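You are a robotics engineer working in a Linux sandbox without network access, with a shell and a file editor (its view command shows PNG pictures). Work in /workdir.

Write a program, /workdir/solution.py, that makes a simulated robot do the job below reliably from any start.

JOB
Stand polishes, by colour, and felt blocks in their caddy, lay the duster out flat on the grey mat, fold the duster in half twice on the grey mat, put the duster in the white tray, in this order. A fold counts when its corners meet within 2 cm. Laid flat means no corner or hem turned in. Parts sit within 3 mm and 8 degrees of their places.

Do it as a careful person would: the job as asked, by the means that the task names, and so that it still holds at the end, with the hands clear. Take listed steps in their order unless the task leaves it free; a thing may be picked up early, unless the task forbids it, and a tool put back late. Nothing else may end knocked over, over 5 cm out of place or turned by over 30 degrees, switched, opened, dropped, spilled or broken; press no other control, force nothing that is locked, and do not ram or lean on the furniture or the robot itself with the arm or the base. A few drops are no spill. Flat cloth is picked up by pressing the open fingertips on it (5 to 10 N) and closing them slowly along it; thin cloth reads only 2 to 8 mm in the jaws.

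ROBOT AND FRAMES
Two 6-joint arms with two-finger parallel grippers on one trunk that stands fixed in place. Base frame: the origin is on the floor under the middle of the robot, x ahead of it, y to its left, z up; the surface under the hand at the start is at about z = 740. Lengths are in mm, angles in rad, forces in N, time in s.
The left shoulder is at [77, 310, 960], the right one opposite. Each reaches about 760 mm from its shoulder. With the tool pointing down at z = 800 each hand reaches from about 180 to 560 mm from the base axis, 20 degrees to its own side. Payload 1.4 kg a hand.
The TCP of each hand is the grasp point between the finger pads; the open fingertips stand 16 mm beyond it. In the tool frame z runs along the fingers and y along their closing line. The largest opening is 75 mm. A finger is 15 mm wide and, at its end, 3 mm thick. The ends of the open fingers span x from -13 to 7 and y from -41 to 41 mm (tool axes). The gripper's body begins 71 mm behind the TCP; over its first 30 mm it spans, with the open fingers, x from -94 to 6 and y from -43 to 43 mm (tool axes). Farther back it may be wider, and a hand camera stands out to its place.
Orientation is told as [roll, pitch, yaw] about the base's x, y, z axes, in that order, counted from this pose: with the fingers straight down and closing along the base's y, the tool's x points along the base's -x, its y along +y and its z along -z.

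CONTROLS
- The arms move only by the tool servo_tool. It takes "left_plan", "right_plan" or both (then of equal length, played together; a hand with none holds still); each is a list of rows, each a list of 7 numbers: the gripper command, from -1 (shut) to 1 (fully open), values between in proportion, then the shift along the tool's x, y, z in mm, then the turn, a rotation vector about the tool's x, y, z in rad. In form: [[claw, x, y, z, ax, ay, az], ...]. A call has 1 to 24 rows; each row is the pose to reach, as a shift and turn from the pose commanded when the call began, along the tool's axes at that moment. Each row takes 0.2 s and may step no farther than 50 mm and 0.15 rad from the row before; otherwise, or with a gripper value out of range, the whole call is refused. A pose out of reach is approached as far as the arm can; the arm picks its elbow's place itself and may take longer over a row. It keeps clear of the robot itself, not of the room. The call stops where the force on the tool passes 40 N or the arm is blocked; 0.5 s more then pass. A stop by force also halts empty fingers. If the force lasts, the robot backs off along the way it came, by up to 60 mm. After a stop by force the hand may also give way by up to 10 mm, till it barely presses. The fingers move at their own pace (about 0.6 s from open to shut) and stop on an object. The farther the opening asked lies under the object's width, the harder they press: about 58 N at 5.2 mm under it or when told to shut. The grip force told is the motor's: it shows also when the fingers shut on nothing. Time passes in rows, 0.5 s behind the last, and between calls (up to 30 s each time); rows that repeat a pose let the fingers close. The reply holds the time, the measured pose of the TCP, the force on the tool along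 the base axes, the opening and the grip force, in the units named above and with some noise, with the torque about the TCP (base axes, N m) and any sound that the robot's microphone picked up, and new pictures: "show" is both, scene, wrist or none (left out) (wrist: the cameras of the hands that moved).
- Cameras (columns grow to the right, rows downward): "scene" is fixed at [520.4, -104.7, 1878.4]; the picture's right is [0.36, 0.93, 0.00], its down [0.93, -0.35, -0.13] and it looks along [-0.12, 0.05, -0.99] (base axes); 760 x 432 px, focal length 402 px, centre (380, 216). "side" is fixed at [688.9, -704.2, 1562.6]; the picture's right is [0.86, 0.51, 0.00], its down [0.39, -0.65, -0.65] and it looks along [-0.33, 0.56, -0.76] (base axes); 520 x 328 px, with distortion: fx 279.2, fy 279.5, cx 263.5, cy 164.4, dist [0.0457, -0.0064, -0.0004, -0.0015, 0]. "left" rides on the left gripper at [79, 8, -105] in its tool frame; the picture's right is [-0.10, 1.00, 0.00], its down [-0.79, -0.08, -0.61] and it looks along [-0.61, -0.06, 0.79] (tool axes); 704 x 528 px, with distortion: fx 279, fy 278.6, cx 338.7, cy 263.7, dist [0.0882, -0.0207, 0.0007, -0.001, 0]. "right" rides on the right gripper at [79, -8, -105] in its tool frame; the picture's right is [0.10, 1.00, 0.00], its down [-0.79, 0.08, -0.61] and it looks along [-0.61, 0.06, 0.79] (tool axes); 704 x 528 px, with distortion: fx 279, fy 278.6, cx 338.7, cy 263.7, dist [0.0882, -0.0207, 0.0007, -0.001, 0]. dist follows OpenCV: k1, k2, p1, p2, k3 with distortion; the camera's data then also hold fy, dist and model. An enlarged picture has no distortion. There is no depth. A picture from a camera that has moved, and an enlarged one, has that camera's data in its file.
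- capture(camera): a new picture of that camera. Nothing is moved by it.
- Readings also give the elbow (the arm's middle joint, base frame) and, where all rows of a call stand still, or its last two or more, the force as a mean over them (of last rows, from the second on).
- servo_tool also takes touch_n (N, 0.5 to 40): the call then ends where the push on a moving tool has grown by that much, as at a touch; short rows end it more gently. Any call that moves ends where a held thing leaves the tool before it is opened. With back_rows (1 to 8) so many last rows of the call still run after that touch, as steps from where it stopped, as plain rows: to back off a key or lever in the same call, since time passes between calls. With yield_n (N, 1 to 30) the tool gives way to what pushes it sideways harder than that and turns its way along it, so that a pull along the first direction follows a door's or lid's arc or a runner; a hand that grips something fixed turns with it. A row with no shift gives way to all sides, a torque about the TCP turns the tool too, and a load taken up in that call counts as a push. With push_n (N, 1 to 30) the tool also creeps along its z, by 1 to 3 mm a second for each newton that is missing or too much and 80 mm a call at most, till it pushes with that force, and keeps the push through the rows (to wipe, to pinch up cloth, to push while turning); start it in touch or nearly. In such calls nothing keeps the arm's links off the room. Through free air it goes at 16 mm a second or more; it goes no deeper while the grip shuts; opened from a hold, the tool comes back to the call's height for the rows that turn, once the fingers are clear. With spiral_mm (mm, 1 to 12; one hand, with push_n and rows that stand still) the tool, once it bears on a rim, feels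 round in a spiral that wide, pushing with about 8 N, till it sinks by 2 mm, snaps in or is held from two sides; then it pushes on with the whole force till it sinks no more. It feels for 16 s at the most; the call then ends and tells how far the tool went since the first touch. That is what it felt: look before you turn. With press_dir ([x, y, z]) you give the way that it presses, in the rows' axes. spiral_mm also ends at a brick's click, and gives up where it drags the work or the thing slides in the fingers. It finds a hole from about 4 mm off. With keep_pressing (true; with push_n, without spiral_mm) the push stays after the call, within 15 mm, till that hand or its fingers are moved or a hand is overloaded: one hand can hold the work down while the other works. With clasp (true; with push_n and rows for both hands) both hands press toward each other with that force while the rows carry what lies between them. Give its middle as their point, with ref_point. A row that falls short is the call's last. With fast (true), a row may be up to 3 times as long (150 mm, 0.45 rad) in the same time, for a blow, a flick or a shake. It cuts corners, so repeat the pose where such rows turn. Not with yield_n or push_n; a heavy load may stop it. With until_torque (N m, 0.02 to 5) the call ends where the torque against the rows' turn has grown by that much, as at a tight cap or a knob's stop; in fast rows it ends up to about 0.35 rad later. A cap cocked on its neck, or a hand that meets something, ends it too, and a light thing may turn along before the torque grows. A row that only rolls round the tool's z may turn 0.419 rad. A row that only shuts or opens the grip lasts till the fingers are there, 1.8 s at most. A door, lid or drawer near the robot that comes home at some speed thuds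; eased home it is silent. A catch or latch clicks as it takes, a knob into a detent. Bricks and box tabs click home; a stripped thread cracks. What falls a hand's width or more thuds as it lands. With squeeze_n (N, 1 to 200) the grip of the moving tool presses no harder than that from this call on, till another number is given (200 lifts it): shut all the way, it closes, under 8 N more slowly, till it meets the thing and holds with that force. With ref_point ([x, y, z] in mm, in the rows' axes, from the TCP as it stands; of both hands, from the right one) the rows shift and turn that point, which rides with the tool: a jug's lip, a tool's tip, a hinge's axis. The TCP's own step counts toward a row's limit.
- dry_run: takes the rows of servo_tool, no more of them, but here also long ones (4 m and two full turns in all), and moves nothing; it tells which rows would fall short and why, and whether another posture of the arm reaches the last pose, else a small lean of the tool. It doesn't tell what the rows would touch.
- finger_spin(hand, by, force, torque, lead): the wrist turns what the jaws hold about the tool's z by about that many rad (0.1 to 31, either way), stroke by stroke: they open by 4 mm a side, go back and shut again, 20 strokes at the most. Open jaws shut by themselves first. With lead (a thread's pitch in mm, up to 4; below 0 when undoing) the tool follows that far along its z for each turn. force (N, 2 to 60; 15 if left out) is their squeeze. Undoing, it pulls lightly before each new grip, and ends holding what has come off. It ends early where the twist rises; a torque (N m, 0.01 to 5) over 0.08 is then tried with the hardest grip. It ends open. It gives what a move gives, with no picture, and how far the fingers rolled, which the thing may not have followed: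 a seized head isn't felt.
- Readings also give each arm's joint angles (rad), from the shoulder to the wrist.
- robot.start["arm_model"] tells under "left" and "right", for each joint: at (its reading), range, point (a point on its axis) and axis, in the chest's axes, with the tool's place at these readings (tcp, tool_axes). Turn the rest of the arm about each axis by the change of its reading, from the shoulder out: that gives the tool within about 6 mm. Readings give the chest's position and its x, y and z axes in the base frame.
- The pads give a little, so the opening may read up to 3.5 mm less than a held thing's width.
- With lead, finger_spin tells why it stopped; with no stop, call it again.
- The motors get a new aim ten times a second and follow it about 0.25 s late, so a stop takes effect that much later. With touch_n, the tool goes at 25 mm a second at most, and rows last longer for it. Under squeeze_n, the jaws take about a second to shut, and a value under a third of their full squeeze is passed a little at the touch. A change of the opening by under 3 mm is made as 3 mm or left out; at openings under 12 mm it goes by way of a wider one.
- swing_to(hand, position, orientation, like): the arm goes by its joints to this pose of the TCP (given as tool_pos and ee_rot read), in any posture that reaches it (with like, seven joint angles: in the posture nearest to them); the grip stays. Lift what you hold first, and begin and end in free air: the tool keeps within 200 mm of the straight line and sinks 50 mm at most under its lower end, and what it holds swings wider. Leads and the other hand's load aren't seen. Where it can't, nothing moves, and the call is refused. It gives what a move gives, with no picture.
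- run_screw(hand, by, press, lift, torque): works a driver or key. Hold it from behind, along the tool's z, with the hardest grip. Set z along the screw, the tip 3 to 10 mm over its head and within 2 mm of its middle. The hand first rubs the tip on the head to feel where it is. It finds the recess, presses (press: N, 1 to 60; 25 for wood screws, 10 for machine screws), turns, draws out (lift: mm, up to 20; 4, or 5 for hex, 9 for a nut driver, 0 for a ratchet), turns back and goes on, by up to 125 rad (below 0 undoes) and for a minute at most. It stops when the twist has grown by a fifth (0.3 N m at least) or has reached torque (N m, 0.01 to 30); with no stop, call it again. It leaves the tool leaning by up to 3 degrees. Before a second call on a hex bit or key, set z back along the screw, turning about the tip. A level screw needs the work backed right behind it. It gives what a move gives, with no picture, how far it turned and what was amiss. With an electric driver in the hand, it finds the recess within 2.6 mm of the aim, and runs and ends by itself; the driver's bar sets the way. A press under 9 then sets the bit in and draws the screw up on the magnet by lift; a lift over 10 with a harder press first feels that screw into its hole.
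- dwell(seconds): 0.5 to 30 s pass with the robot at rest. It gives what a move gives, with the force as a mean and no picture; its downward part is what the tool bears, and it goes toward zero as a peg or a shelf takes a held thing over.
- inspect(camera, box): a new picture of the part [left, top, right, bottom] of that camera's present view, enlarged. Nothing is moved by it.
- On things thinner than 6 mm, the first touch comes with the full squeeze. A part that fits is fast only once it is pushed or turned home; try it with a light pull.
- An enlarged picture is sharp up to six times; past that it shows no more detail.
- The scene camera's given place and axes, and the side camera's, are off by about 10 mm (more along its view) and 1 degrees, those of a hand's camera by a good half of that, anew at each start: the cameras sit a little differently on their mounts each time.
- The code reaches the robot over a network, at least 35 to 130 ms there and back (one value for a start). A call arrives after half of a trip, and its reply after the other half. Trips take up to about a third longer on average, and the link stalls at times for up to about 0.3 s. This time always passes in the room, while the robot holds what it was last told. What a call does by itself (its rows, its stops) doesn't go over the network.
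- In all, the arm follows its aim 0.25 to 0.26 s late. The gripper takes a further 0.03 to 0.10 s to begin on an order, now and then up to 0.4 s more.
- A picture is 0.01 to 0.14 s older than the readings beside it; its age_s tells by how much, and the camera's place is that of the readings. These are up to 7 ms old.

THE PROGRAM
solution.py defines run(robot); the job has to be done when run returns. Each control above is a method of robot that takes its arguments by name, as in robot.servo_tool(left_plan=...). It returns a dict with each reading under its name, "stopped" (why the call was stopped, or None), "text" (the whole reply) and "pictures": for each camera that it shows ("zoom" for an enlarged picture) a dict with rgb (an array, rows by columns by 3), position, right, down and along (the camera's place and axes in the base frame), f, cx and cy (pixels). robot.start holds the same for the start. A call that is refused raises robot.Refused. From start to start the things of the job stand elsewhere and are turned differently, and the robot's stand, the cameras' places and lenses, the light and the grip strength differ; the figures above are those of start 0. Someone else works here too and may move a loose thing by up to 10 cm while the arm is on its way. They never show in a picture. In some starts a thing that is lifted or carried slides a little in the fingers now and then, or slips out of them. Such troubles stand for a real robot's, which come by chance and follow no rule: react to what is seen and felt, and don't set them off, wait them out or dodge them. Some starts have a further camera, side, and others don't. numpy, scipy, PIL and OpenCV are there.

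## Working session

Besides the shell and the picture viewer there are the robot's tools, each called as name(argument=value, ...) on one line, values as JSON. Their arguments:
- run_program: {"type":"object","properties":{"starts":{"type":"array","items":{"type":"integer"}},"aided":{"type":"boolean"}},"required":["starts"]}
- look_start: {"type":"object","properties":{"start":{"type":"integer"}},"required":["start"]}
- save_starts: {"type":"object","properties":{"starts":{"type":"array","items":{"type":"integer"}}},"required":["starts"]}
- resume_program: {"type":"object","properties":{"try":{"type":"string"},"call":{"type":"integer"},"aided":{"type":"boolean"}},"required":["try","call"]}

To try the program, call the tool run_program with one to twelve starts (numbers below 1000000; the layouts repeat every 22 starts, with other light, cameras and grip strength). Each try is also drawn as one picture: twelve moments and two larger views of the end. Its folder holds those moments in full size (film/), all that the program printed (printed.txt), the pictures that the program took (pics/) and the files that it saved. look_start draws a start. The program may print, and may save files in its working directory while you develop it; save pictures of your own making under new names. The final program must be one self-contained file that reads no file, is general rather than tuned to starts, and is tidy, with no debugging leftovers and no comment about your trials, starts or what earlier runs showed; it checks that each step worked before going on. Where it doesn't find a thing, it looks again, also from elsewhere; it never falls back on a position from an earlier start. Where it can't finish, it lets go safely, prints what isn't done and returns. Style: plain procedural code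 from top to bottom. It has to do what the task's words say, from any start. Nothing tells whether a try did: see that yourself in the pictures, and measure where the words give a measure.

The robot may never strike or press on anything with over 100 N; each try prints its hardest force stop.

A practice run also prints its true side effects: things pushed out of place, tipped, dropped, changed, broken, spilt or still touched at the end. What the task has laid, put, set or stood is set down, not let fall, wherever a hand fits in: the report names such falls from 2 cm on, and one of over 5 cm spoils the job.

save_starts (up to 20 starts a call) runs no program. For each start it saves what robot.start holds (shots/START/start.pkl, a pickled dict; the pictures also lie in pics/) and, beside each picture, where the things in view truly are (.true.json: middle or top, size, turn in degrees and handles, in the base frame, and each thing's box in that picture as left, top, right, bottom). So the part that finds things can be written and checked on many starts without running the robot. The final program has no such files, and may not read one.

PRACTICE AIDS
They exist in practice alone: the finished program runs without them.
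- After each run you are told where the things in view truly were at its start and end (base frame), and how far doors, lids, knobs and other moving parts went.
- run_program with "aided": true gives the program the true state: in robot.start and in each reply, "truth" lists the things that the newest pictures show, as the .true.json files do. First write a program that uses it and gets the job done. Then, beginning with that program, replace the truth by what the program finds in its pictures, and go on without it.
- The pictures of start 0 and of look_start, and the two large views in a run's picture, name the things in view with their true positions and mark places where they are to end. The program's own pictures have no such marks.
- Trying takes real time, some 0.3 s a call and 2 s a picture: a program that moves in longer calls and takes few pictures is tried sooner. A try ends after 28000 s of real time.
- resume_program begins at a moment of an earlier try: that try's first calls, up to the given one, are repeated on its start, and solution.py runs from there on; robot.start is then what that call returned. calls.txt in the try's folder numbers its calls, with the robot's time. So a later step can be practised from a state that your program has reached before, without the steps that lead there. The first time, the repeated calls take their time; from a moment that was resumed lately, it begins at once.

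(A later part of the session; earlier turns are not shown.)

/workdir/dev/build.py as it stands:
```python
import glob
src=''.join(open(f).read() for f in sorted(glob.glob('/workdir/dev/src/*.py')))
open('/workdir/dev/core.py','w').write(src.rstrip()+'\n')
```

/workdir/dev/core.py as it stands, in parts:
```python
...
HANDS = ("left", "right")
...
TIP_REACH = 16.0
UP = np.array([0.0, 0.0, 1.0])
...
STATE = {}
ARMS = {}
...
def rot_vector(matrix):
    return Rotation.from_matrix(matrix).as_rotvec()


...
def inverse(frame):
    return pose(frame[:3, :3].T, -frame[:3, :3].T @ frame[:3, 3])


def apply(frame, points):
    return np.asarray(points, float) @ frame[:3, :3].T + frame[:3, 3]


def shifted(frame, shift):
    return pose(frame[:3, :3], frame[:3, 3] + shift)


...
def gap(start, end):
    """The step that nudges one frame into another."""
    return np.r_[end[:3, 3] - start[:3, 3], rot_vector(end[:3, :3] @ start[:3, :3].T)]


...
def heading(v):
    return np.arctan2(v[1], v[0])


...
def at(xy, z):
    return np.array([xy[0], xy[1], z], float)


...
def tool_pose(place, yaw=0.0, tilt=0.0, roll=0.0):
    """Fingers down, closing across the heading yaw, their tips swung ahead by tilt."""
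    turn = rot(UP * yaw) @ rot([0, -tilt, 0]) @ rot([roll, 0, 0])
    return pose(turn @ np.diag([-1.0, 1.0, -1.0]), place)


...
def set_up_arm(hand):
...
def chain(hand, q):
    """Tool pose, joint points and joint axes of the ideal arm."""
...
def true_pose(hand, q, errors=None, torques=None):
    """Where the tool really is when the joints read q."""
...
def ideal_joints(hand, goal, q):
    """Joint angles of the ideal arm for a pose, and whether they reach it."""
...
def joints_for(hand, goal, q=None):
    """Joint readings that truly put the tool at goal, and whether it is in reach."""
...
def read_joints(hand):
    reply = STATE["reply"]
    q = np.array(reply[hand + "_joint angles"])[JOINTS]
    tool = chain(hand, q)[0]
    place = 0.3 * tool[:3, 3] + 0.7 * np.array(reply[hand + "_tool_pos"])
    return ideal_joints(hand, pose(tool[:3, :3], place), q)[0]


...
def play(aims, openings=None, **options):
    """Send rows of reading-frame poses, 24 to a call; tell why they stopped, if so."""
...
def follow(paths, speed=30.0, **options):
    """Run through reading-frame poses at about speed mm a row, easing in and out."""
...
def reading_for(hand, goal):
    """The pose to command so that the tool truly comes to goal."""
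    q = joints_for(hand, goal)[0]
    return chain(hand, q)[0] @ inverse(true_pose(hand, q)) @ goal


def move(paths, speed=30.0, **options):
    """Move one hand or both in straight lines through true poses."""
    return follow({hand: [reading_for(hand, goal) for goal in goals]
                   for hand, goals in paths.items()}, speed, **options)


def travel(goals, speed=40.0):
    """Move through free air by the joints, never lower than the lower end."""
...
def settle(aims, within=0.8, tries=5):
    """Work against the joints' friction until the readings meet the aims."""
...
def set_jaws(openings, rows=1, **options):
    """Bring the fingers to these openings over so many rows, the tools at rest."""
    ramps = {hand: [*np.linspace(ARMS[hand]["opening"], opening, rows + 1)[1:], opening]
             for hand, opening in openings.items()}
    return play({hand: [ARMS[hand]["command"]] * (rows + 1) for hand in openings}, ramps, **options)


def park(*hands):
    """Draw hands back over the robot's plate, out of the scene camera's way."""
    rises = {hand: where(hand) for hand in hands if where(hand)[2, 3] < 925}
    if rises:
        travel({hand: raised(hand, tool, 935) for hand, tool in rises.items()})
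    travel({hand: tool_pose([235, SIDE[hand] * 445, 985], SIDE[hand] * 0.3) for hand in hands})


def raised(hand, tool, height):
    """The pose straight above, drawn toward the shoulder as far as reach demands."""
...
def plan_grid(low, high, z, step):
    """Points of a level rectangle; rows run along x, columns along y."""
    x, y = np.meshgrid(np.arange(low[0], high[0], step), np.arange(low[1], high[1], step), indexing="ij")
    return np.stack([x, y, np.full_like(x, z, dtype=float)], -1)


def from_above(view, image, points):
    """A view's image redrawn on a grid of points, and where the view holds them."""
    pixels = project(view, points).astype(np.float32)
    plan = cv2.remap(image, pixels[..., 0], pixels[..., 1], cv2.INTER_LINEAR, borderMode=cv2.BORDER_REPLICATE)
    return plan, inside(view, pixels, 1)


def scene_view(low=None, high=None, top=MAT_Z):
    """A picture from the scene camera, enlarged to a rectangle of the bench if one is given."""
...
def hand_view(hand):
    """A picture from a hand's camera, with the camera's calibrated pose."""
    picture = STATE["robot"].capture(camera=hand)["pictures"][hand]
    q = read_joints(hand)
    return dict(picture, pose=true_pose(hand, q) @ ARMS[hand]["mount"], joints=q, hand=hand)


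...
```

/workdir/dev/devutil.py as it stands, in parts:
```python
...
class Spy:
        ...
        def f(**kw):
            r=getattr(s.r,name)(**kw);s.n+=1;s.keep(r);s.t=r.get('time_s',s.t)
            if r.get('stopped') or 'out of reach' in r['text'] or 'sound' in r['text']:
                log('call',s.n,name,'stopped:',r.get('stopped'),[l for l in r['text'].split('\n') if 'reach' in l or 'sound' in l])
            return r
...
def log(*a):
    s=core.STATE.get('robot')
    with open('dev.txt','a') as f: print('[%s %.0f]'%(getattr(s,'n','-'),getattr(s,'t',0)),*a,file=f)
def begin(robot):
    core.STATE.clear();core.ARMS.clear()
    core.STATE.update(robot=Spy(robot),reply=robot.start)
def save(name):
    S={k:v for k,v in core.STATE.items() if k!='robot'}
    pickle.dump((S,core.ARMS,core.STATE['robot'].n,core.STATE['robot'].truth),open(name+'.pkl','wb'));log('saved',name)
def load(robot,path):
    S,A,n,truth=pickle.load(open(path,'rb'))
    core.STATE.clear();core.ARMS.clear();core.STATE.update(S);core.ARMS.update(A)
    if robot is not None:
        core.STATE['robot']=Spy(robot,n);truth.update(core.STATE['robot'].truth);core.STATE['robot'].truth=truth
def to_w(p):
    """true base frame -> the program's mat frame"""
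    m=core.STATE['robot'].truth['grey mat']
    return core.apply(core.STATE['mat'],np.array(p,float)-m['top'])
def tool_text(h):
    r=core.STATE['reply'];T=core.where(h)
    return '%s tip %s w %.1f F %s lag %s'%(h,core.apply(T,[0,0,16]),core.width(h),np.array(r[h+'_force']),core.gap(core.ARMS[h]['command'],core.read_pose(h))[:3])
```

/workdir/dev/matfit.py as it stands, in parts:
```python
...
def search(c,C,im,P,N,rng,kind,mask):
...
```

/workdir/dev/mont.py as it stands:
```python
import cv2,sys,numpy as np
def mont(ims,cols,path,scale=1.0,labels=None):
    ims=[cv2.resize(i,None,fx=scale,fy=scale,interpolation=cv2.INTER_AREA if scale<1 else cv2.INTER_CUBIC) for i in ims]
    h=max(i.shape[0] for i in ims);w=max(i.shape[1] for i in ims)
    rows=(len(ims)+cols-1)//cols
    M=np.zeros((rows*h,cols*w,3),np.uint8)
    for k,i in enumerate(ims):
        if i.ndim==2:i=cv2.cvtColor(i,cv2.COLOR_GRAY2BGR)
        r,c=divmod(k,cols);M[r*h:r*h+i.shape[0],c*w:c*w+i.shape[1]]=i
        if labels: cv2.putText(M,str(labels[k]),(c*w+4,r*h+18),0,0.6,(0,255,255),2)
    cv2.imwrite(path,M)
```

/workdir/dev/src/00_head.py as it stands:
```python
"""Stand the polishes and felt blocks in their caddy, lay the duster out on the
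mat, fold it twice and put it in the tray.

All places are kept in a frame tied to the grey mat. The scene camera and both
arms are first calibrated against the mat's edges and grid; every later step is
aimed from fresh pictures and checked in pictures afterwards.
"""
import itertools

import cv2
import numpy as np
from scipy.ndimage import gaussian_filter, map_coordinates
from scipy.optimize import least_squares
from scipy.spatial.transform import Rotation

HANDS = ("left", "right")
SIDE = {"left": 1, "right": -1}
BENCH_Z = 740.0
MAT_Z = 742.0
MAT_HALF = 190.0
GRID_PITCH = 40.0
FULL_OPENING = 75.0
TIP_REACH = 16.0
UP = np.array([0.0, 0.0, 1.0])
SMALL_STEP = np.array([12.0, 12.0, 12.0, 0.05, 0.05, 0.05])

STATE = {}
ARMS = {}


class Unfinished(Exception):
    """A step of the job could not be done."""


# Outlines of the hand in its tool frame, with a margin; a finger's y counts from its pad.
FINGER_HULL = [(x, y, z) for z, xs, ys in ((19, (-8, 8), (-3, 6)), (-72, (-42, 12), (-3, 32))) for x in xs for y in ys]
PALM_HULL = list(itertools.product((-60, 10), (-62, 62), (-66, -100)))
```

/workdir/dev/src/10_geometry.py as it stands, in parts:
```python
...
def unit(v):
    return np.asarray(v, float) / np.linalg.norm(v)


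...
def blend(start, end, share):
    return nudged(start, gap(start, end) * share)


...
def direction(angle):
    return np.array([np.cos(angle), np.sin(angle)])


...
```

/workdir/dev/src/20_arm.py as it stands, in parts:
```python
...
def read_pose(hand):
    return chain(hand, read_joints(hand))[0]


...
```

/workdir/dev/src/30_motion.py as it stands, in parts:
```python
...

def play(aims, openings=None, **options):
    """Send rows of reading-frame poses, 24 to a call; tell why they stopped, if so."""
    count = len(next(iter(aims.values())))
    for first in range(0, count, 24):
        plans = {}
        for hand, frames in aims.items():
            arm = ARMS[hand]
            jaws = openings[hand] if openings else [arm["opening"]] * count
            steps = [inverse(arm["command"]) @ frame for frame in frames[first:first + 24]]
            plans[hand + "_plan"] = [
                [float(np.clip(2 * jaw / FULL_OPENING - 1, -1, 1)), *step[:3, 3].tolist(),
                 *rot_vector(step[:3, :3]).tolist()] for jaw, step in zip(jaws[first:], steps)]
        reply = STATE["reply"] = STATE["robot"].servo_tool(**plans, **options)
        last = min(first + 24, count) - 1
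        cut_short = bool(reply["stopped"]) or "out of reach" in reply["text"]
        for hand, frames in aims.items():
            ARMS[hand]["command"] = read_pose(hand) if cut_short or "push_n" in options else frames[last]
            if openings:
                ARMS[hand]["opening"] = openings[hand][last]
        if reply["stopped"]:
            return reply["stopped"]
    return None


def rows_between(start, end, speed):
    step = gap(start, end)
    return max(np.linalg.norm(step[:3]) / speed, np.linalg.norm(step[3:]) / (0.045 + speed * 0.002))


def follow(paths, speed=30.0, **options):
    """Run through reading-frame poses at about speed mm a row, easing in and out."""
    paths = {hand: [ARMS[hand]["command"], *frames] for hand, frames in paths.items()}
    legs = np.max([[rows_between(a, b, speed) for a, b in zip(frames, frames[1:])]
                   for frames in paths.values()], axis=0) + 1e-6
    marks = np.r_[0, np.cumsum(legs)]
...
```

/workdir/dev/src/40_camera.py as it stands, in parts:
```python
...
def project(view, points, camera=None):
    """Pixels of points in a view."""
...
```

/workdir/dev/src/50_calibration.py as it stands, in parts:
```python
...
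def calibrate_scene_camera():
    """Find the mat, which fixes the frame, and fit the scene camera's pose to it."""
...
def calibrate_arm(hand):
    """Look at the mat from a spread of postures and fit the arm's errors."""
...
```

```bash
cd /workdir; grep -h "call " runs/005_start17/dev.txt runs/005_start0/dev.txt | cut -c1-330 | head -8; cd dev; python3 -c "
from devutil import *
from core import *
for st in [17,3]:
  load(None,f'../runs/005_start{st}/cal.pkl');a=ARMS['left']
  for s in a['sightings']: print(gap(s['pose'],true_pose('left',s['joints'])@a['mount'])*[1,1,1,57,57,57],gap(chain('left',s['joints'])[0]@a['told_mount'],s['pose'])*[1,1,1,57,57,57],s['joints'])
"
```

```text
[84 126] call 84 servo_tool stopped: None ["right hand out of reach, approached as far as the arm can: row 2 (row 2: the arm can't take that pose from this posture; short by 19.0 mm and 0.017 rad)"]
[92 132] call 92 servo_tool stopped: None ["right hand out of reach, approached as far as the arm can: row 1 (row 1: the arm can't take that pose from this posture; short by 6.0 mm and 0.0 rad)"]
[94 135] call 94 servo_tool stopped: None ['right hand out of reach, approached as far as the arm can: row 3 (row 3: the arm is stretched; short by 19.0 mm and 0.0 rad)']
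[102 142] call 102 servo_tool stopped: None ['right hand out of reach, approached as far as the arm can: row 2 (row 2: the arm is stretched; short by 21.0 mm and 0.0 rad)']
[-3.1  1.4  1.9 -0.5 -0.3 -0.2] [-34.2   9.   -6.7  -1.8  -4.2  -3.4] [0.4 0.5 1.7 1.  1.5 0.8]
[-0.4  0.8 -1.2 -0.1  0.   0. ] [-21.1  11.5  -1.7  -1.2  -5.1  -3.7] [ 0.4  0.7  1.3  0.9  1.4 -0.5]
[-0.6  0.2  0.   0.  -0.2  0.1] [-28.3  15.8  -1.5   0.2  -4.8  -3.7] [0.2 0.8 1.1 0.8 1.6 0.1]
[ 1.2  0.2  0.8  0.2 -0.   0.2] [-41.2   7.8  -0.   -0.8  -4.   -3.8] [0.1 1.  0.7 1.3 1.8 1.1]
[ 0.1 -0.8 -0.6 -0.   0.1 -0.1] [-20.5  15.1  -1.9  -1.3  -5.   -3.5] [ 0.3  0.8  1.3  1.1  1.5 -0.8]
[ 1.6 -1.1  0.1  0.2  0.2 -0.2] [-27.4  16.6  -5.3  -1.2  -5.1  -3.5] [ 0.3  0.4  1.9  0.7  1.5 -0.1]
[-0.3  0.3 -0.4  0.1 -0.1  0.1] [-35.7  13.4  -1.9  -0.3  -4.5  -3.8] [0.1 0.4 1.5 1.  1.7 0.5]
[-0.5 -0.7 -0.2 -0.1  0.1 -0.1] [ -2.6 -15.    0.1   0.9   1.7   4.7] [0.4 0.5 1.3 1.3 1.6 0.4]
[ 0.8 -0.4 -0.6 -0.1 -0.1  0.1] [  1.6 -13.6   0.2   0.4   1.9   4.4] [0.3 0.3 1.8 1.  1.6 0.8]
[-0.7  0.8  0.8  0.1  0.3 -0.2] [  0.4 -14.4  -2.9   1.8   1.4   4.8] [0.7 0.8 1.2 1.2 1.5 0.7]
[ 0.4 -6.7  0.  -0.   0.2  0.1] [-16.1   3.   -3.4   1.    3.    4. ] [ 0.6  0.9  1.   1.   1.4 -0.6]
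[-0.4  1.6 -0.3  0.  -0.1  0.1] [-10.  -13.3  -2.7  -1.    3.2   3.3] [ 0.4  0.9  1.   0.8  1.6 -0.1]
[ 0.4  0.1 -0.4  0.1 -0.1  0.2] [  3.7 -11.8  -1.3  -0.6   1.4   3.9] [0.3 0.9 0.9 1.1 1.8 0.9]
[-0.3  0.   0.9 -0.  -0.  -0.1] [-16.4  -2.3  -3.4   0.7   2.7   4.6] [ 0.5  0.9  1.2  1.   1.5 -0.9]
[-0.2  0.3  0.5  0.   0.1 -0.2] [-13.4  -9.1  -1.9   0.4   2.5   4.4] [ 0.5  0.5  1.8  0.7  1.5 -0.3]
[ 0.4  0.5 -0.6  0.   0.   0.1] [ -6.1 -15.1  -0.8  -0.7   1.9   3.9] [0.4 0.4 1.5 0.9 1.7 0.3]
```

```bash
cd /workdir/dev; sed -i 's/^TIP_MARK = .*/TIP_MARK = np.array([7.0, 39.4, 16.0])/' src/50_calibration.py; python3 build.py
cat >> devutil.py <<'E'
SN=[0]
def snap(name,low=None,high=None,hand=None):
    m=core.STATE['mat'][:2,3]
    low=m+[-270,-560] if low is None else np.array(low);high=m+[260,240] if high is None else np.array(high)
    v=core.scene_view(low,high)
    im=core.from_above(v,v['rgb'],core.plan_grid(low,high,742,1.3))[0]
    SN[0]+=1;cv2.imwrite('s%02d_%s.png'%(SN[0],name),im[...,::-1])
    d=core.STATE['robot'].truth.get('duster')
    if d: log(name,'corners',(to_w(d['own_corners'])-[m[0],m[1],742]).round().astype(int).tolist(),d['top_z'],d['lies_open'])
def wsnap(name,hand):
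    v=core.hand_view(hand);SN[0]+=1;cv2.imwrite('s%02d_%s.png'%(SN[0],name),v['rgb'][:408,44:660,::-1])
def corners(): return to_w(core.STATE['robot'].truth['duster']['own_corners'])
E
cat > snaps.py <<'E'
import sys,glob
from mont import *
fs=[f for r in sys.argv[3:] for f in sorted(glob.glob('/workdir/runs/'+r+('' if r.endswith('png') else '/s[0-9]*.png')))]
mont([cv2.imread(f) for f in fs],int(sys.argv[1]),'/workdir/out/a.png',float(sys.argv[2]),[f.split('/')[-2].split('start')[-1]+' '+f.split('/')[-1][:-4] for f in fs])
E
cat > ../solution.py <<'E'
import sys; sys.path.insert(0,'/workdir/dev')
import core
from core import *
from devutil import *
def tip_pose(xy,z,yaw,tilt):
    T=tool_pose([0,0,0],yaw,tilt)
    c=np.array([7 if tilt>0.05 else 0,0,16.])
    return shifted(T,at(xy,z)-apply(T,c))
def run(robot):
    begin(robot)
    for h in HANDS: set_up_arm(h)
    for e in [.26,.3,.35,.4,.45]:
        T=chain('left',np.array([.5,1.2,e,.8,1.57,0]))[0];d=inverse(ARMS['left']['command'])@T
        log(e,robot.dry_run(left_plan=[[1,*d[:3,3],*rot_vector(d[:3,:3])]])['text'][:200])
    park(*HANDS)
    calibrate_scene_camera()
    for h in HANDS: calibrate_arm(h)
    save('cal')
    snap('start')
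    c=corners();m=STATE['mat'][:2,3]
    h='left'
    p=(c[0,:2]+c[3,:2])/2+[0,-28]
    yaw=heading(p-ARMS[h]['points'][0,:2]);tilt=.55
    T=tip_pose(p,741,yaw,tilt)
    set_jaws({h:44})
    travel({h:shifted(T,UP*130)});move({h:[shifted(T,UP*4)]},20);log(tool_text(h))
    wsnap('down',h)
    dn=(T[:3,:3].T@-UP).tolist()
    play({h:[ARMS[h]['command']]*8},push_n=6,press_dir=dn);log(tool_text(h),STATE['reply']['text'][-300:])
    set_jaws({h:0},10,push_n=6,press_dir=dn);log(tool_text(h))
    wsnap('shut',h)
    move({h:[shifted(T,UP*25)]},10);log(tool_text(h))
    wsnap('up',h);snap('up')
    q=m+[-30,122]
    T2=tip_pose(q,742,yaw,tilt)
    move({h:[shifted(T2,UP*25)]},15);log(tool_text(h))
    wsnap('there',h);snap('there')
    move({h:[shifted(T2,UP*3)]},10)
    set_jaws({h:44},5)
    wsnap('open',h)
    move({h:[shifted(T2,UP*80)]},20)
    park(h);snap('end')
E
```

```text
(no output)
```

run_program(starts=[15], aided=true)

```text
start 15: the program ran to its end; ended at 131 s after 87 calls; force stops 0; side effects: none; picture: runs/006_start15/film.png
truly, at the start (base frame, mm): polish caddy middle [541.0, 361.0, 757.0], turned 87.0 degrees; coarse polish middle [432.0, 414.0, 786.0], turned -63.0 degrees; medium polish middle [353.0, 265.0, 786.0], turned 44.0 degrees; fine polish middle [367.0, 396.0, 786.0], turned 45.0 degrees; felt block middle [357.0, 524.0, 772.0], turned 155.0 degrees; felt block middle [280.0, 295.0, 772.0], turned 79.0 degrees; duster middle [352.0, -344.0, 741.0], its own corners [[195.0, -187.0, 740.0], [196.0, -489.0, 740.0], [500.0, -494.0, 741.0], [499.0, -192.0, 742.0]], 100% lying open; grey mat top [425.0, 20.0, 742.0], turned -90.0 degrees; white tray top [654.0, -319.0, 744.0], turned -93.0 degrees
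truly, at the end (base frame, mm): polish caddy middle [541.0, 361.0, 757.0], turned 87.0 degrees; coarse polish middle [432.0, 414.0, 786.0], turned -63.0 degrees; medium polish middle [353.0, 265.0, 786.0], turned 44.0 degrees; fine polish middle [367.0, 396.0, 786.0], turned 45.0 degrees; felt block middle [357.0, 524.0, 772.0], turned 155.0 degrees; felt block middle [280.0, 295.0, 772.0], turned 79.0 degrees; duster middle [388.0, 43.0, 743.0], its own corners [[251.0, 209.0, 743.0], [224.0, -91.0, 743.0], [527.0, -115.0, 743.0], [535.0, 187.0, 744.0]], 100% lying open; grey mat top [425.0, 20.0, 742.0], turned -90.0 degrees; white tray top [654.0, -319.0, 744.0], turned -93.0 degrees
```

```bash
cd /workdir; cat runs/006_start15/dev.txt; cd dev; python3 snaps.py 3 .8 006_start15
```

```text
[0 0] 0.26 every row is in reach
[0 0] 0.3 every row is in reach
[0 0] 0.35 every row is in reach
[0 0] 0.4 every row is in reach
[0 0] 0.45 every row is in reach
[60 90] saved cal
[61 90] start corners [[-230, -207, -2], [-229, -509, -2], [75, -514, -1], [74, -212, 0]] 743.0 1.0
[64 99] left tip [ 348.  -220.4  755. ] w 44.0 F [ 3.5 -7.1 -0.6] lag [3.2 0.6 6.3]
[66 101] left tip [ 349.7 -228.9  745.6] w 44.0 F [-2.8  5.9  5.3] lag [0. 0. 0.]  75.1
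right_grip_force: 0.0
right_joint angles: [-0.653, 0.0, 0.0, 1.81, 1.307, 1.524, -0.387]
right_elbow: [76.0, -312.2, 1224.1]
left joints allow a turn about the tool's z of: [2.094, -2.094]
chest position: [0.1, -0.0, 960.1]
chest axes: [[1.0, 0.0, 0.0001], [0.0, 1.0, 0.0], [-0.0001, 0.0, 1.0]]
[67 106] left tip [ 358.8 -246.4  745. ] w 2.2 F [-0.9  4.6  7.6] lag [0. 0. 0.]
[69 108] left tip [ 344.8 -217.1  746.6] w 2.2 F [ 3.1 -7.7  0.5] lag [ -0.1   2.9 -23.2]
[71 108] up corners [[-212, -190, -1], [-227, -492, -1], [77, -503, -1], [51, -202, 0]] 758.0 0.97
[73 114] left tip [382.  158.3 760.5] w 2.2 F [ 1.4 -0.6 -2.6] lag [-10.   18.2 -10.3]
[75 114] there corners [[-169, 190, 1], [-201, -109, 1], [101, -136, 1], [91, 166, 2]] 768.0 0.97
[82 130] end corners [[-174, 189, 1], [-201, -111, 1], [102, -135, 1], [110, 167, 2]] 753.0 1.0
```

View /workdir/out/a.png

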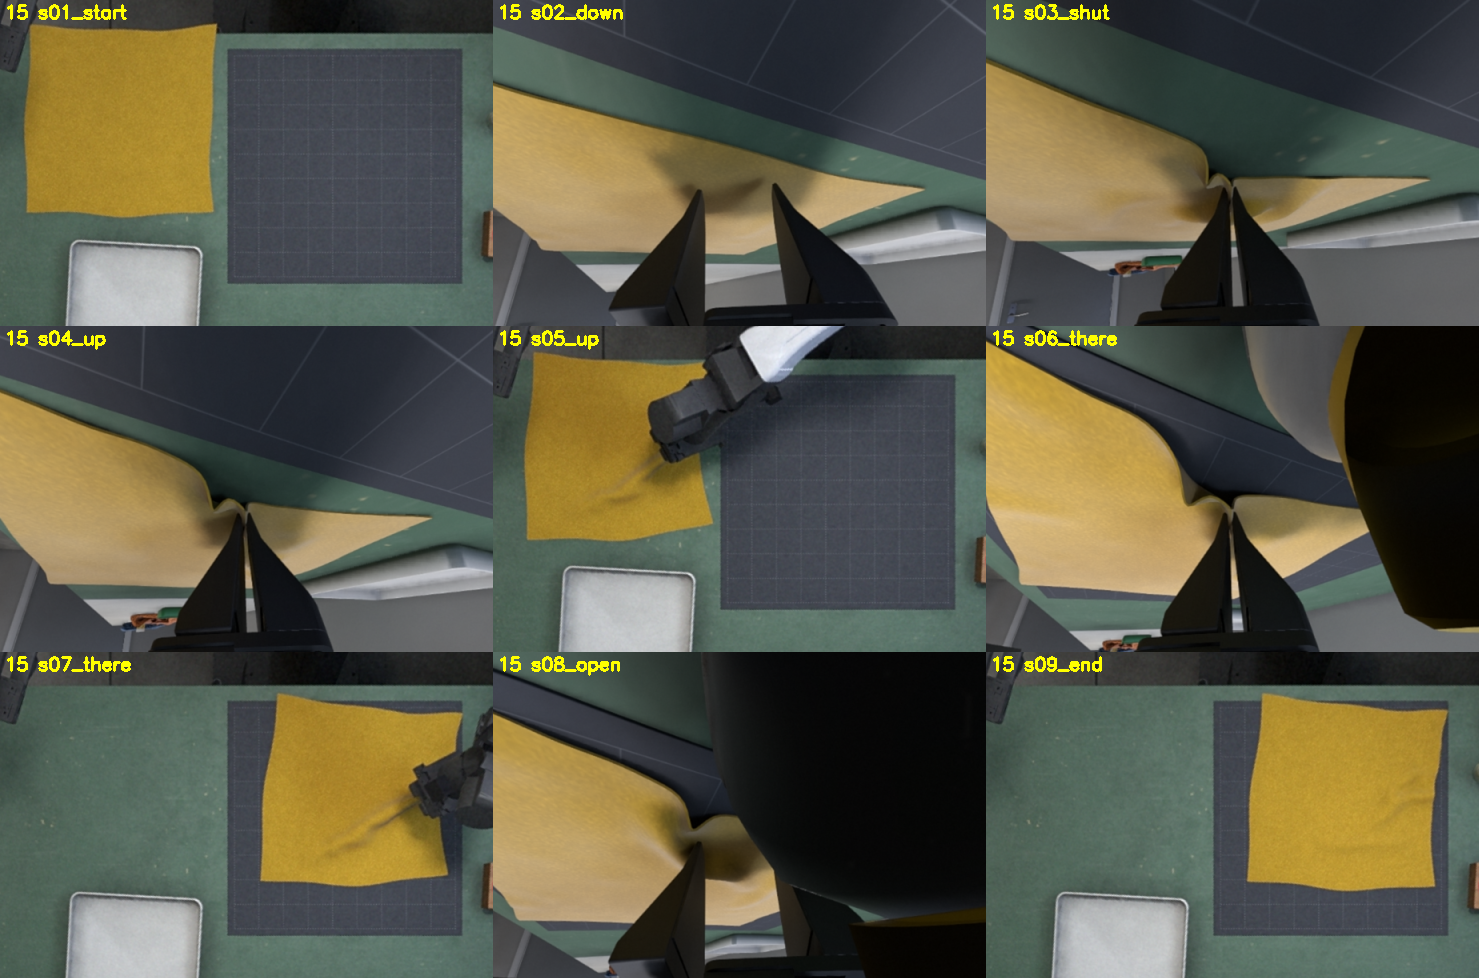

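```bash
cd /workdir/dev; cat > src/35_touch.py <<'E'
JOINT_STIFFNESS = np.array([80.0, 80.0, 80.0, 10.0, 10.0, 10.0])


def tip_point(tilt):
    """The lowest point of the fingertips, in the tool frame."""
    return np.array([7 * np.clip(tilt / 0.1, -1, 1), 0, TIP_REACH])


def tip_pose(place, yaw, tilt):
    """The tool pose that puts the lowest point of the fingertips at a place."""
    tool = tool_pose([0, 0, 0], yaw, tilt)
    return shifted(tool, place - apply(tool, tip_point(tilt)))


def pressing(hand, goal, force):
    """The pose to command so that the soft arm, resting at goal, presses down with a force."""
    q = joints_for(hand, goal)[0]
    tool, points, axes = chain(hand, q)
    torques = np.cross(axes, apply(tool, [0, 0, TIP_REACH]) - points) @ (-UP * force / 1000)
    return chain(hand, q + torques / JOINT_STIFFNESS)[0]


E
python3 build.py
cat > exp.py <<'E'
import core
from core import *
from devutil import *
KP=[]
def keepkp(h):
    r=STATE['reply'];q=read_joints(h);qc=ideal_joints(h,ARMS[h]['command'],q)[0];T,P,A=chain(h,q)
    tau=np.cross(A,T[:3,3]-P)@np.array(r[h+'_force'])/1000+A@np.array(r[h+'_wrist_torque'])
    log('kp',h,(q-qc)*1000,tau*10)
def pinch(G,opening=32,force=7,rows=8,z=743,name='',above=True):
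    """G: hand -> (xy,yaw,tilt)"""
    T={h:tip_pose(at(g[0],z),g[1],g[2]) for h,g in G.items()}
    set_jaws({h:opening for h in G})
    travel({h:raised(h,T[h],T[h][2,3]+90) for h in G})
    move({h:[shifted(T[h],UP*12)] for h in G},20)
    settle({h:reading_for(h,shifted(T[h],UP*12)) for h in G},1.5,2)
    follow({h:[reading_for(h,T[h]),pressing(h,T[h],force)] for h in G},8)
    for h in G: log(tool_text(h),'want',G[h][0]);keepkp(h)
    set_jaws({h:0 for h in G},rows)
    for h in G: log(tool_text(h))
    move({h:[shifted(T[h],UP*15)] for h in G},10)
    for h in G:
        log(tool_text(h))
        if name: wsnap(name,h)
def release(G,opening=36,force=3,z=744,rows=6,name=''):
    T={h:tip_pose(at(g[0],z),g[1],g[2]) for h,g in G.items()}
    if force: follow({h:[reading_for(h,T[h]),pressing(h,T[h],force)] for h in G},8)
    else: move({h:[T[h]] for h in G},8)
    for h in G:
        log('rel',tool_text(h),'want',G[h][0])
        if name: wsnap(name,h)
    set_jaws({h:opening for h in G},rows)
    move({h:[shifted(T[h],UP*30),raised(h,T[h],T[h][2,3]+100)] for h in G},15)
def arc(G0,G1,height,z0=758,z1=752,n=12,speed=15):
    P={}
    for h in G0:
        a,b=G0[h],G1[h];P[h]=[]
        for s in np.linspace(0,1,n+1)[1:]:
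            u=(1-np.cos(np.pi*s))/2*.5+s*.5
            xy=a[0]+(b[0]-a[0])*u
            P[h].append(tip_pose(at(xy,z0+(z1-z0)*u+height*np.sin(np.pi*s)**.8),a[1]+(b[1]-a[1])*u,a[2]+(b[2]-a[2])*u))
    move(P,speed)
def cal(robot):
    begin(robot)
    for h in HANDS: set_up_arm(h)
    park(*HANDS)
    calibrate_scene_camera()
    for h in HANDS: calibrate_arm(h)
    save('cal')
def msnap(name):
    m=STATE['mat'][:2,3];snap(name,m+[-240,-240],m+[220,240])
E
cat > ../solution.py <<'E'
import sys; sys.path.insert(0,'/workdir/dev')
from exp import *
def run(robot):
    cal(robot)
    snap('start')
    c=corners();m=STATE['mat'][:2,3]
    h='left'
    p=(c[0,:2]+c[3,:2])/2+[0,-18]
    yaw=-1.2
    pinch({h:(p,yaw,.5)},30,name='p0')
    q=m+[-25,132]
    move({h:[tip_pose(at(q+[0,-150],765),yaw,.3),tip_pose(at(q,760),yaw,0)]},15)
    release({h:(q,yaw,0)})
    park(h);msnap('flat');save('flat')
    c=corners()[:,:2]
    G0={'left':(c[3]+[-14,-22],0,.6),'right':(c[2]+[-14,22],0,.6)}
    G1={'left':(c[0]+[14,-22],0,-.2),'right':(c[1]+[14,22],0,-.2)}
    pinch(G0,30,name='p1')
    arc(G0,G1,90)
    msnap('over')
    release(G1,force=0,z=750,name='r1')
    park(*HANDS);msnap('fold1');save('fold1')
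E
```

```text
(no output)
```

run_program(starts=[15], aided=true)

```text
start 15: the program ran to its end; ended at 159 s after 98 calls; force stops 0; side effects: none; picture: runs/007_start15/film.png
truly, at the start (base frame, mm): polish caddy middle [541.0, 361.0, 757.0], turned 87.0 degrees; coarse polish middle [432.0, 414.0, 786.0], turned -63.0 degrees; medium polish middle [353.0, 265.0, 786.0], turned 44.0 degrees; fine polish middle [367.0, 396.0, 786.0], turned 45.0 degrees; felt block middle [357.0, 524.0, 772.0], turned 155.0 degrees; felt block middle [280.0, 295.0, 772.0], turned 79.0 degrees; duster middle [352.0, -344.0, 741.0], its own corners [[195.0, -187.0, 740.0], [196.0, -489.0, 740.0], [500.0, -494.0, 741.0], [499.0, -192.0, 742.0]], 100% lying open; grey mat top [425.0, 20.0, 742.0], turned -90.0 degrees; white tray top [654.0, -319.0, 744.0], turned -93.0 degrees
truly, at the end (base frame, mm): polish caddy middle [541.0, 361.0, 757.0], turned 87.0 degrees; coarse polish middle [432.0, 414.0, 786.0], turned -63.0 degrees; medium polish middle [353.0, 265.0, 786.0], turned 44.0 degrees; fine polish middle [367.0, 396.0, 786.0], turned 45.0 degrees; felt block middle [357.0, 524.0, 772.0], turned 155.0 degrees; felt block middle [280.0, 295.0, 772.0], turned 79.0 degrees; duster middle [279.0, 58.0, 746.0], its own corners [[247.0, 211.0, 743.0], [229.0, -89.0, 743.0], [227.0, -69.0, 746.0], [277.0, 198.0, 748.0]], 47% lying open; grey mat top [425.0, 20.0, 742.0], turned -90.0 degrees; white tray top [654.0, -319.0, 744.0], turned -93.0 degrees
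```

```bash
cd /workdir; cut -c1-260 runs/007_start15/dev.txt; cd dev; python3 snaps.py 3 .8 007_start15
```

```text
[60 90] saved cal
[61 90] start corners [[-230, -207, -2], [-229, -509, -2], [75, -514, -1], [74, -212, 0]] 743.0 1.0
[66 102] left tip [ 341.9 -208.5  744. ] w 30.2 F [ 0.2 -0.1  5.7] lag [ 14.3 -29.2  39.3] want [ 342.  -205.5]
[66 102] kp left [  1.7 -50.7 -23.2 -61.6  -4.6   2.7] [ -0.6 -32.2 -18.7  -4.9  -0.5  -0.1]
[67 106] call 67 servo_tool stopped: stopped in row 7 (left hand): the held thing left the tool; the commanded pose is now the measured one []
[67 106] left tip [ 344.3 -211.3  747. ] w 2.2 F [-4.5  5.6  1.7] lag [0. 0. 0.]
[68 107] left tip [ 341.3 -207.2  752.9] w 1.9 F [-0.1  1.2 -2.1] lag [-2.9  3.5 -8.6]
[72 115] rel left tip [393.8 154.3 752.9] w 1.9 F [-3.  -0.1  6.2] lag [ 2.7 -0.2 15. ] want [395. 154.]
[77 125] flat corners [[-158, 189, 1], [-207, -109, -1], [93, -156, 1], [108, 145, 2]] 760.0 0.98
[77 125] saved flat
[83 136] left tip [515.4 146.3 747.5] w 30.5 F [-1.2  1.3  7.1] lag [ 30.8 -10.4  32.4] want [514. 145.]
[83 136] kp left [  0.2 -49.1 -22.1 -57.1  11.7   2.1] [ -3.7 -30.1 -14.4  -4.    1.9  -0.2]
[83 136] right tip [ 505.7 -113.9  747.2] w 30.2 F [-0.6  0.4  9.7] lag [34.4 11.6 30.7] want [ 499. -112.]
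[83 136] kp right [ -2.1 -39.8 -28.6 -69.8  15.8  -9.4] [  2.4 -42.5 -24.5  -7.2   1.7  -0.1]
[84 140] left tip [516.1 143.5 747.7] w 7.8 F [-0.4  0.   6.1] lag [ 31.5 -13.   32.7]
[84 140] right tip [ 506.3 -107.2  748. ] w 1.6 F [-0.5  0.9  6.8] lag [35.  17.9 31.7]
[85 142] left tip [515.7 141.3 758.8] w 7.8 F [ 4.1 -3.5 -2.6] lag [-4.  -3.6 -3.1]
[86 142] right tip [ 504.2 -106.6  755.9] w 1.6 F [ 0.4  0.  -1.1] lag [-0.6  5.2 -5.9]
[90 148] over corners [[-180, 187, 1], [-194, -112, 1], [-193, -80, 3], [-158, 182, 9]] 777.0 0.44
[91 150] rel left tip [266.7 186.  757.6] w 7.8 F [-0.2 -1.1  1.5] lag [-2.3 -2.8  6.3] want [276. 189.]
[92 150] rel right tip [226.7 -58.8 751.9] w 1.6 F [0.6 0.7 2.1] lag [6.4 5.8 0.6] want [227. -65.]
[98 159] fold1 corners [[-178, 191, 1], [-196, -109, 1], [-198, -89, 4], [-148, 178, 6]] 766.0 0.47
[98 159] saved fold1
```

View /workdir/out/a.png

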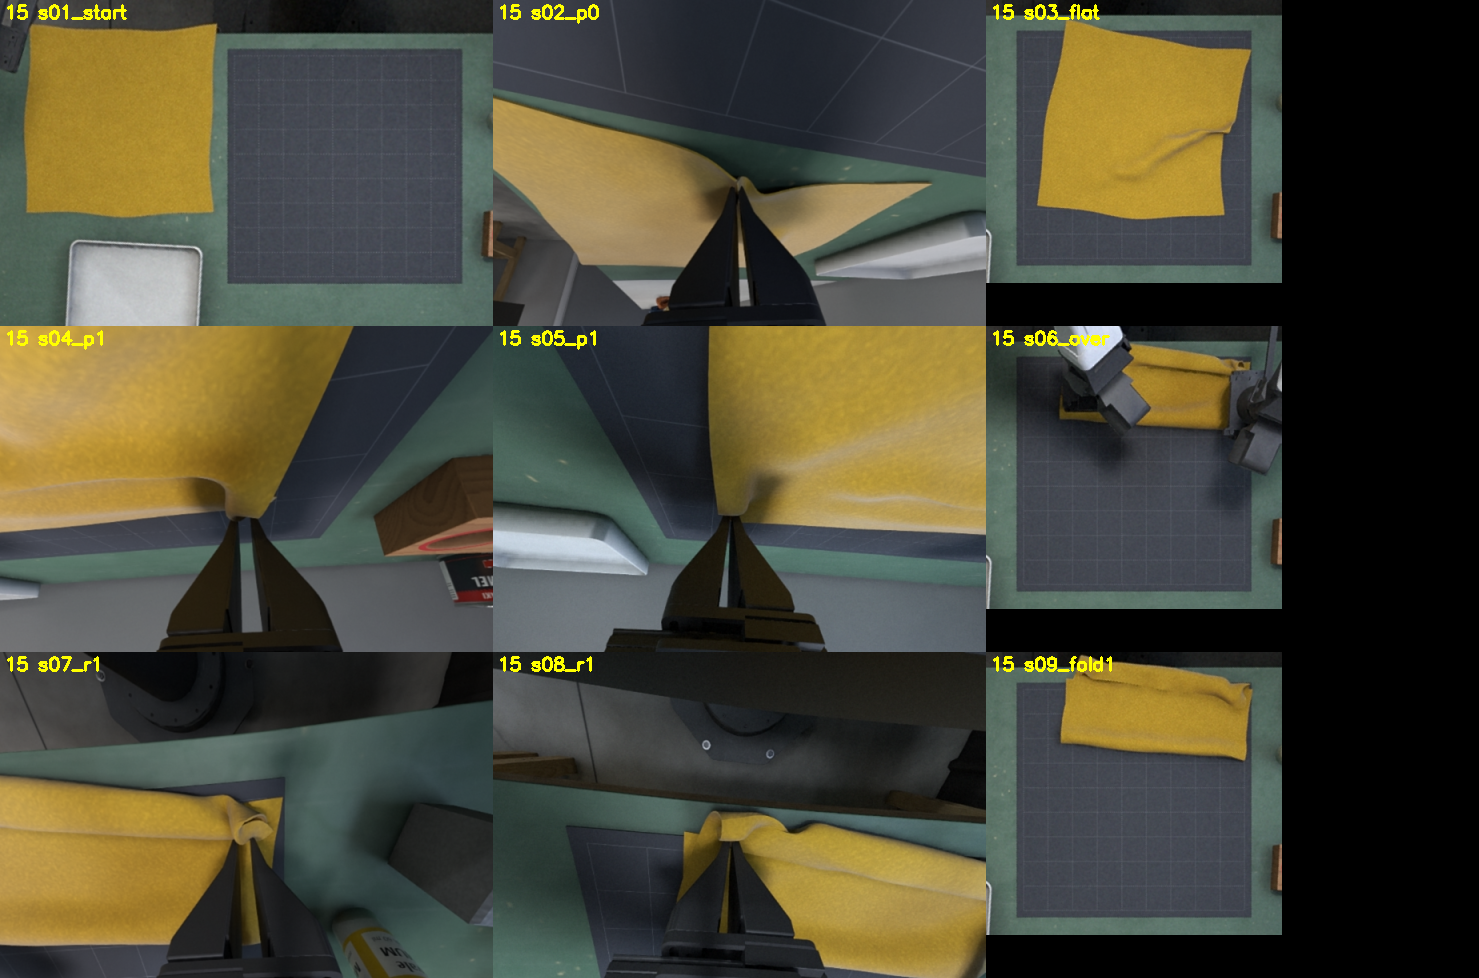

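```bash
cd /workdir/dev; python3 - <<'E'
s=open('src/30_motion.py').read()
old=s[s.index('def play('):s.index('def rows_between')]
new='''def play(aims, openings=None, **options):
    """Send rows of reading-frame poses, 24 to a call; tell why they stopped, if so.

    A stop only because a held thing shifted or left is passed over: what the
    fingers hold is judged from their opening and from pictures.
    """
    count, first = len(next(iter(aims.values()))), 0
    while first < count:
        plans, last = {}, min(first + 24, count) - 1
        for hand, frames in aims.items():
            arm = ARMS[hand]
            jaws = openings[hand] if openings else [arm["opening"]] * count
            steps = [inverse(arm["command"]) @ frame for frame in frames[first:last + 1]]
            plans[hand + "_plan"] = [
                [float(np.clip(2 * jaw / FULL_OPENING - 1, -1, 1)), *step[:3, 3].tolist(),
                 *rot_vector(step[:3, :3]).tolist()] for jaw, step in zip(jaws[first:], steps)]
        reply = STATE["reply"] = STATE["robot"].servo_tool(**plans, **options)
        stop = reply["stopped"]
        row = re.search(r"row (\\d+)", stop or "")
        last = min(last, first + int(row.group(1)) - 1) if row else last
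        for hand, frames in aims.items():
            fell_short = re.search(hand + r" hand out of reach.*row %d\\b" % (last - first + 1), reply["text"])
            ARMS[hand]["command"] = read_pose(hand) if stop or fell_short else frames[last]
            if openings:
                ARMS[hand]["opening"] = openings[hand][last]
        if stop and "left the tool" not in stop:
            return stop
        if stop:
            follow({hand: [frames[last]] for hand, frames in aims.items()})
        first = last + 1
    return None


'''
open('src/30_motion.py','w').write(s.replace(old,new))
s=open('src/00_head.py').read().replace('import itertools\n','import itertools\nimport re\n');open('src/00_head.py','w').write(s)
s=open('src/35_touch.py').read().replace('80.0, 80.0, 80.0, 10.0, 10.0, 10.0','75.0, 75.0, 80.0, 10.0, 10.0, 10.0');open('src/35_touch.py','w').write(s)
E
python3 build.py
cat >> exp.py <<'E'
def zsnap(name,hand,w=70):
    v=STATE['scene'];a=ARMS[hand]
    c=STATE.get('wc') or hand_view(hand);STATE['wc']=c
    u=project(c,[0,0,10],a['mount'])
    r=STATE['robot'].inspect(camera=hand,box=[int(u[0]-w*1.33),int(u[1]-w*1.2),int(u[0]+w*1.33),int(u[1]+w*.8)])
    SN[0]+=1;im=r['pictures']['zoom']['rgb'][...,::-1]
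    cv2.imwrite('s%02d_%s.png'%(SN[0],name),cv2.resize(np.clip((im/255.)**.75*255,0,255).astype('uint8'),(400,300),interpolation=cv2.INTER_AREA))
def epinch(G,depth=22,opening=32,force=7,rows=8,z=743,name='',follow_in=1.0,lift=15):
    """G: hand -> (edge point, inward unit, yaw, tilt): inner finger stands depth inside the edge"""
    T={};T1={}
    for h,(p,n,yaw,tilt) in G.items():
        y=direction(yaw+np.pi/2);y=y*np.sign(y@n)
        inner=p+n*depth
        T[h]=tip_pose(at(inner-y*opening/2,z),yaw,tilt);T1[h]=shifted(T[h],at(y*(opening/2-1)*follow_in,0))
    set_jaws({h:opening for h in G})
    travel({h:raised(h,T[h],T[h][2,3]+70) for h in G})
    move({h:[shifted(T[h],UP*12)] for h in G},20)
    settle({h:reading_for(h,shifted(T[h],UP*12)) for h in G},1.5,2)
    follow({h:[reading_for(h,T[h]),pressing(h,T[h],force)] for h in G},8)
    for h in G:
        log(tool_text(h),'want',apply(T[h],[0,0,16]))
        if name: zsnap(name+'a',h)
    s=np.r_[np.linspace(0,1,rows+1)[1:],1]
    A={h:(pressing(h,T[h],force),pressing(h,T1[h],force)) for h in G}
    play({h:[blend(*A[h],k) for k in s] for h in G},{h:opening*(1-s) for h in G})
    for h in G:
        log(tool_text(h))
        if name: zsnap(name+'b',h)
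    move({h:[shifted(T1[h],UP*lift)] for h in G},10)
    for h in G: log(tool_text(h))
    return T1
E
cat > ../solution.py <<'E'
import sys; sys.path.insert(0,'/workdir/dev')
from exp import *
def run(robot):
    load(robot,'/workdir/runs/007_start15/cal.pkl')
    h='right'
    for i,(depth,opening,fi) in enumerate([(22,32,1),(14,32,1),(30,40,1),(10,24,0)]):
        STATE['robot'].capture(camera='scene')
        c=corners()[:,:2];log(c.round().tolist())
        e=unit(c[3]-c[0]);n=np.array([e[1],-e[0]])
        p=c[3]-e*22
        T=epinch({h:(p,n,heading(e),.2)},depth,opening,name='v%d'%i,follow_in=fi)[h]
        move({h:[shifted(T,at(n*25,55))]},15);zsnap('v%dup'%i,h,110)
        move({h:[shifted(T,at(-n*(depth-5),8))]},15)
        set_jaws({h:30},4);zsnap('v%dopen'%i,h)
        move({h:[shifted(T,at(-n*(depth-5),50))]},15);zsnap('v%dend'%i,h,110)
        park(h)
E
```

```text
(no output)
```

resume_program(try="007_start15", call=60, aided=true)

```text
start 15: the program ran to its end; ended at 194 s after 79 calls; force stops 0; side effects: none; picture: runs/008_start15/film.png
truly, at the start (base frame, mm): polish caddy middle [541.0, 361.0, 757.0], turned 87.0 degrees; coarse polish middle [432.0, 414.0, 786.0], turned -63.0 degrees; medium polish middle [353.0, 265.0, 786.0], turned 44.0 degrees; fine polish middle [367.0, 396.0, 786.0], turned 45.0 degrees; felt block middle [357.0, 524.0, 772.0], turned 155.0 degrees; felt block middle [280.0, 295.0, 772.0], turned 79.0 degrees; duster middle [352.0, -344.0, 741.0], its own corners [[195.0, -187.0, 740.0], [196.0, -489.0, 740.0], [500.0, -494.0, 741.0], [499.0, -192.0, 742.0]], 100% lying open; grey mat top [425.0, 20.0, 742.0], turned -90.0 degrees; white tray top [654.0, -319.0, 744.0], turned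 -93.0 degrees
truly, at the end (base frame, mm): polish caddy middle [541.0, 361.0, 757.0], turned 87.0 degrees; coarse polish middle [432.0, 414.0, 786.0], turned -63.0 degrees; medium polish middle [353.0, 265.0, 786.0], turned 44.0 degrees; fine polish middle [367.0, 396.0, 786.0], turned 45.0 degrees; felt block middle [357.0, 524.0, 772.0], turned 155.0 degrees; felt block middle [280.0, 295.0, 772.0], turned 79.0 degrees; duster middle [380.0, -320.0, 741.0], its own corners [[225.0, -171.0, 741.0], [225.0, -466.0, 741.0], [529.0, -466.0, 741.0], [511.0, -172.0, 741.0]], 100% lying open; grey mat top [425.0, 20.0, 742.0], turned -90.0 degrees; white tray top [654.0, -319.0, 744.0], turned -93.0 degrees
```

```bash
cd /workdir; d=$(ls -t runs | head -1); echo $d; cut -c1-200 runs/$d/dev.txt; cd dev; python3 snaps.py 5 .78 $d
```

```text
008_start15
[61 90] [[190.0, -185.0], [191.0, -487.0], [495.0, -492.0], [494.0, -190.0]]
[66 98] right tip [ 476.7 -197.9  744.1] w 32.4 F [-1.9 -0.2  7.7] lag [15.4  2.9 19.5] want [ 478.8 -195.8  744.4]
[69 101] right tip [ 475.2 -205.   744.2] w 0.8 F [0.  1.7 7.7] lag [14.2 10.1 19.4]
[71 104] call 71 servo_tool stopped: stopped in row 6 (right hand): the held thing left the tool; the commanded pose is now the measured one []
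[72 104] right tip [ 476.1 -209.9  756. ] w 0.8 F [ 1.1 -0.6 -0.2] lag [-2.3  0.9 -3.4]
[82 116] [[193.0, -183.0], [194.0, -486.0], [498.0, -488.0], [490.0, -191.0]]
[87 124] right tip [ 474.  -190.9  744. ] w 30.5 F [0.1 1.8 9.8] lag [16.2  3.1 19.1] want [ 474.9 -188.6  744.4]
[89 127] right tip [ 473.6 -199.3  744.3] w 2.2 F [0.7 1.9 7. ] lag [16.4  9.  19.2]
[91 129] right tip [ 472.1 -202.7  755.2] w 1.9 F [-0.3 -0.5 -0.3] lag [-2.3  1.  -4.2]
[101 142] [[204.0, -176.0], [199.0, -479.0], [503.0, -484.0], [491.0, -189.0]]
[107 150] right tip [ 472.9 -199.9  743.9] w 40.0 F [-1.5  0.   7.6] lag [14.8  3.4 18.8] want [ 475.4 -198.3  744.4]
[109 153] right tip [ 473.6 -209.1  744.2] w 1.6 F [1.3 2.7 7.8] lag [16.5 12.  19. ]
[111 156] right tip [ 471.9 -217.   756.1] w 1.6 F [ 0.2  0.6 -1. ] lag [-2.5  0.2 -3.3]
[121 168] [[211.0, -168.0], [206.0, -471.0], [510.0, -477.0], [498.0, -184.0]]
[126 177] right tip [ 481.  -182.3  744.6] w 24.3 F [2.8 0.2 5.9] lag [15.4  4.5 20.7] want [ 483.  -181.2  744.4]
[128 180] right tip [ 478.8 -185.6  744.1] w 1.6 F [-1.6 -1.2  5.8] lag [13.3  1.4 20.1]
[130 182] right tip [ 481.  -183.5  754.9] w 1.6 F [-2.  -1.3 -0.2] lag [-1.9 -2.2 -4.5]
```

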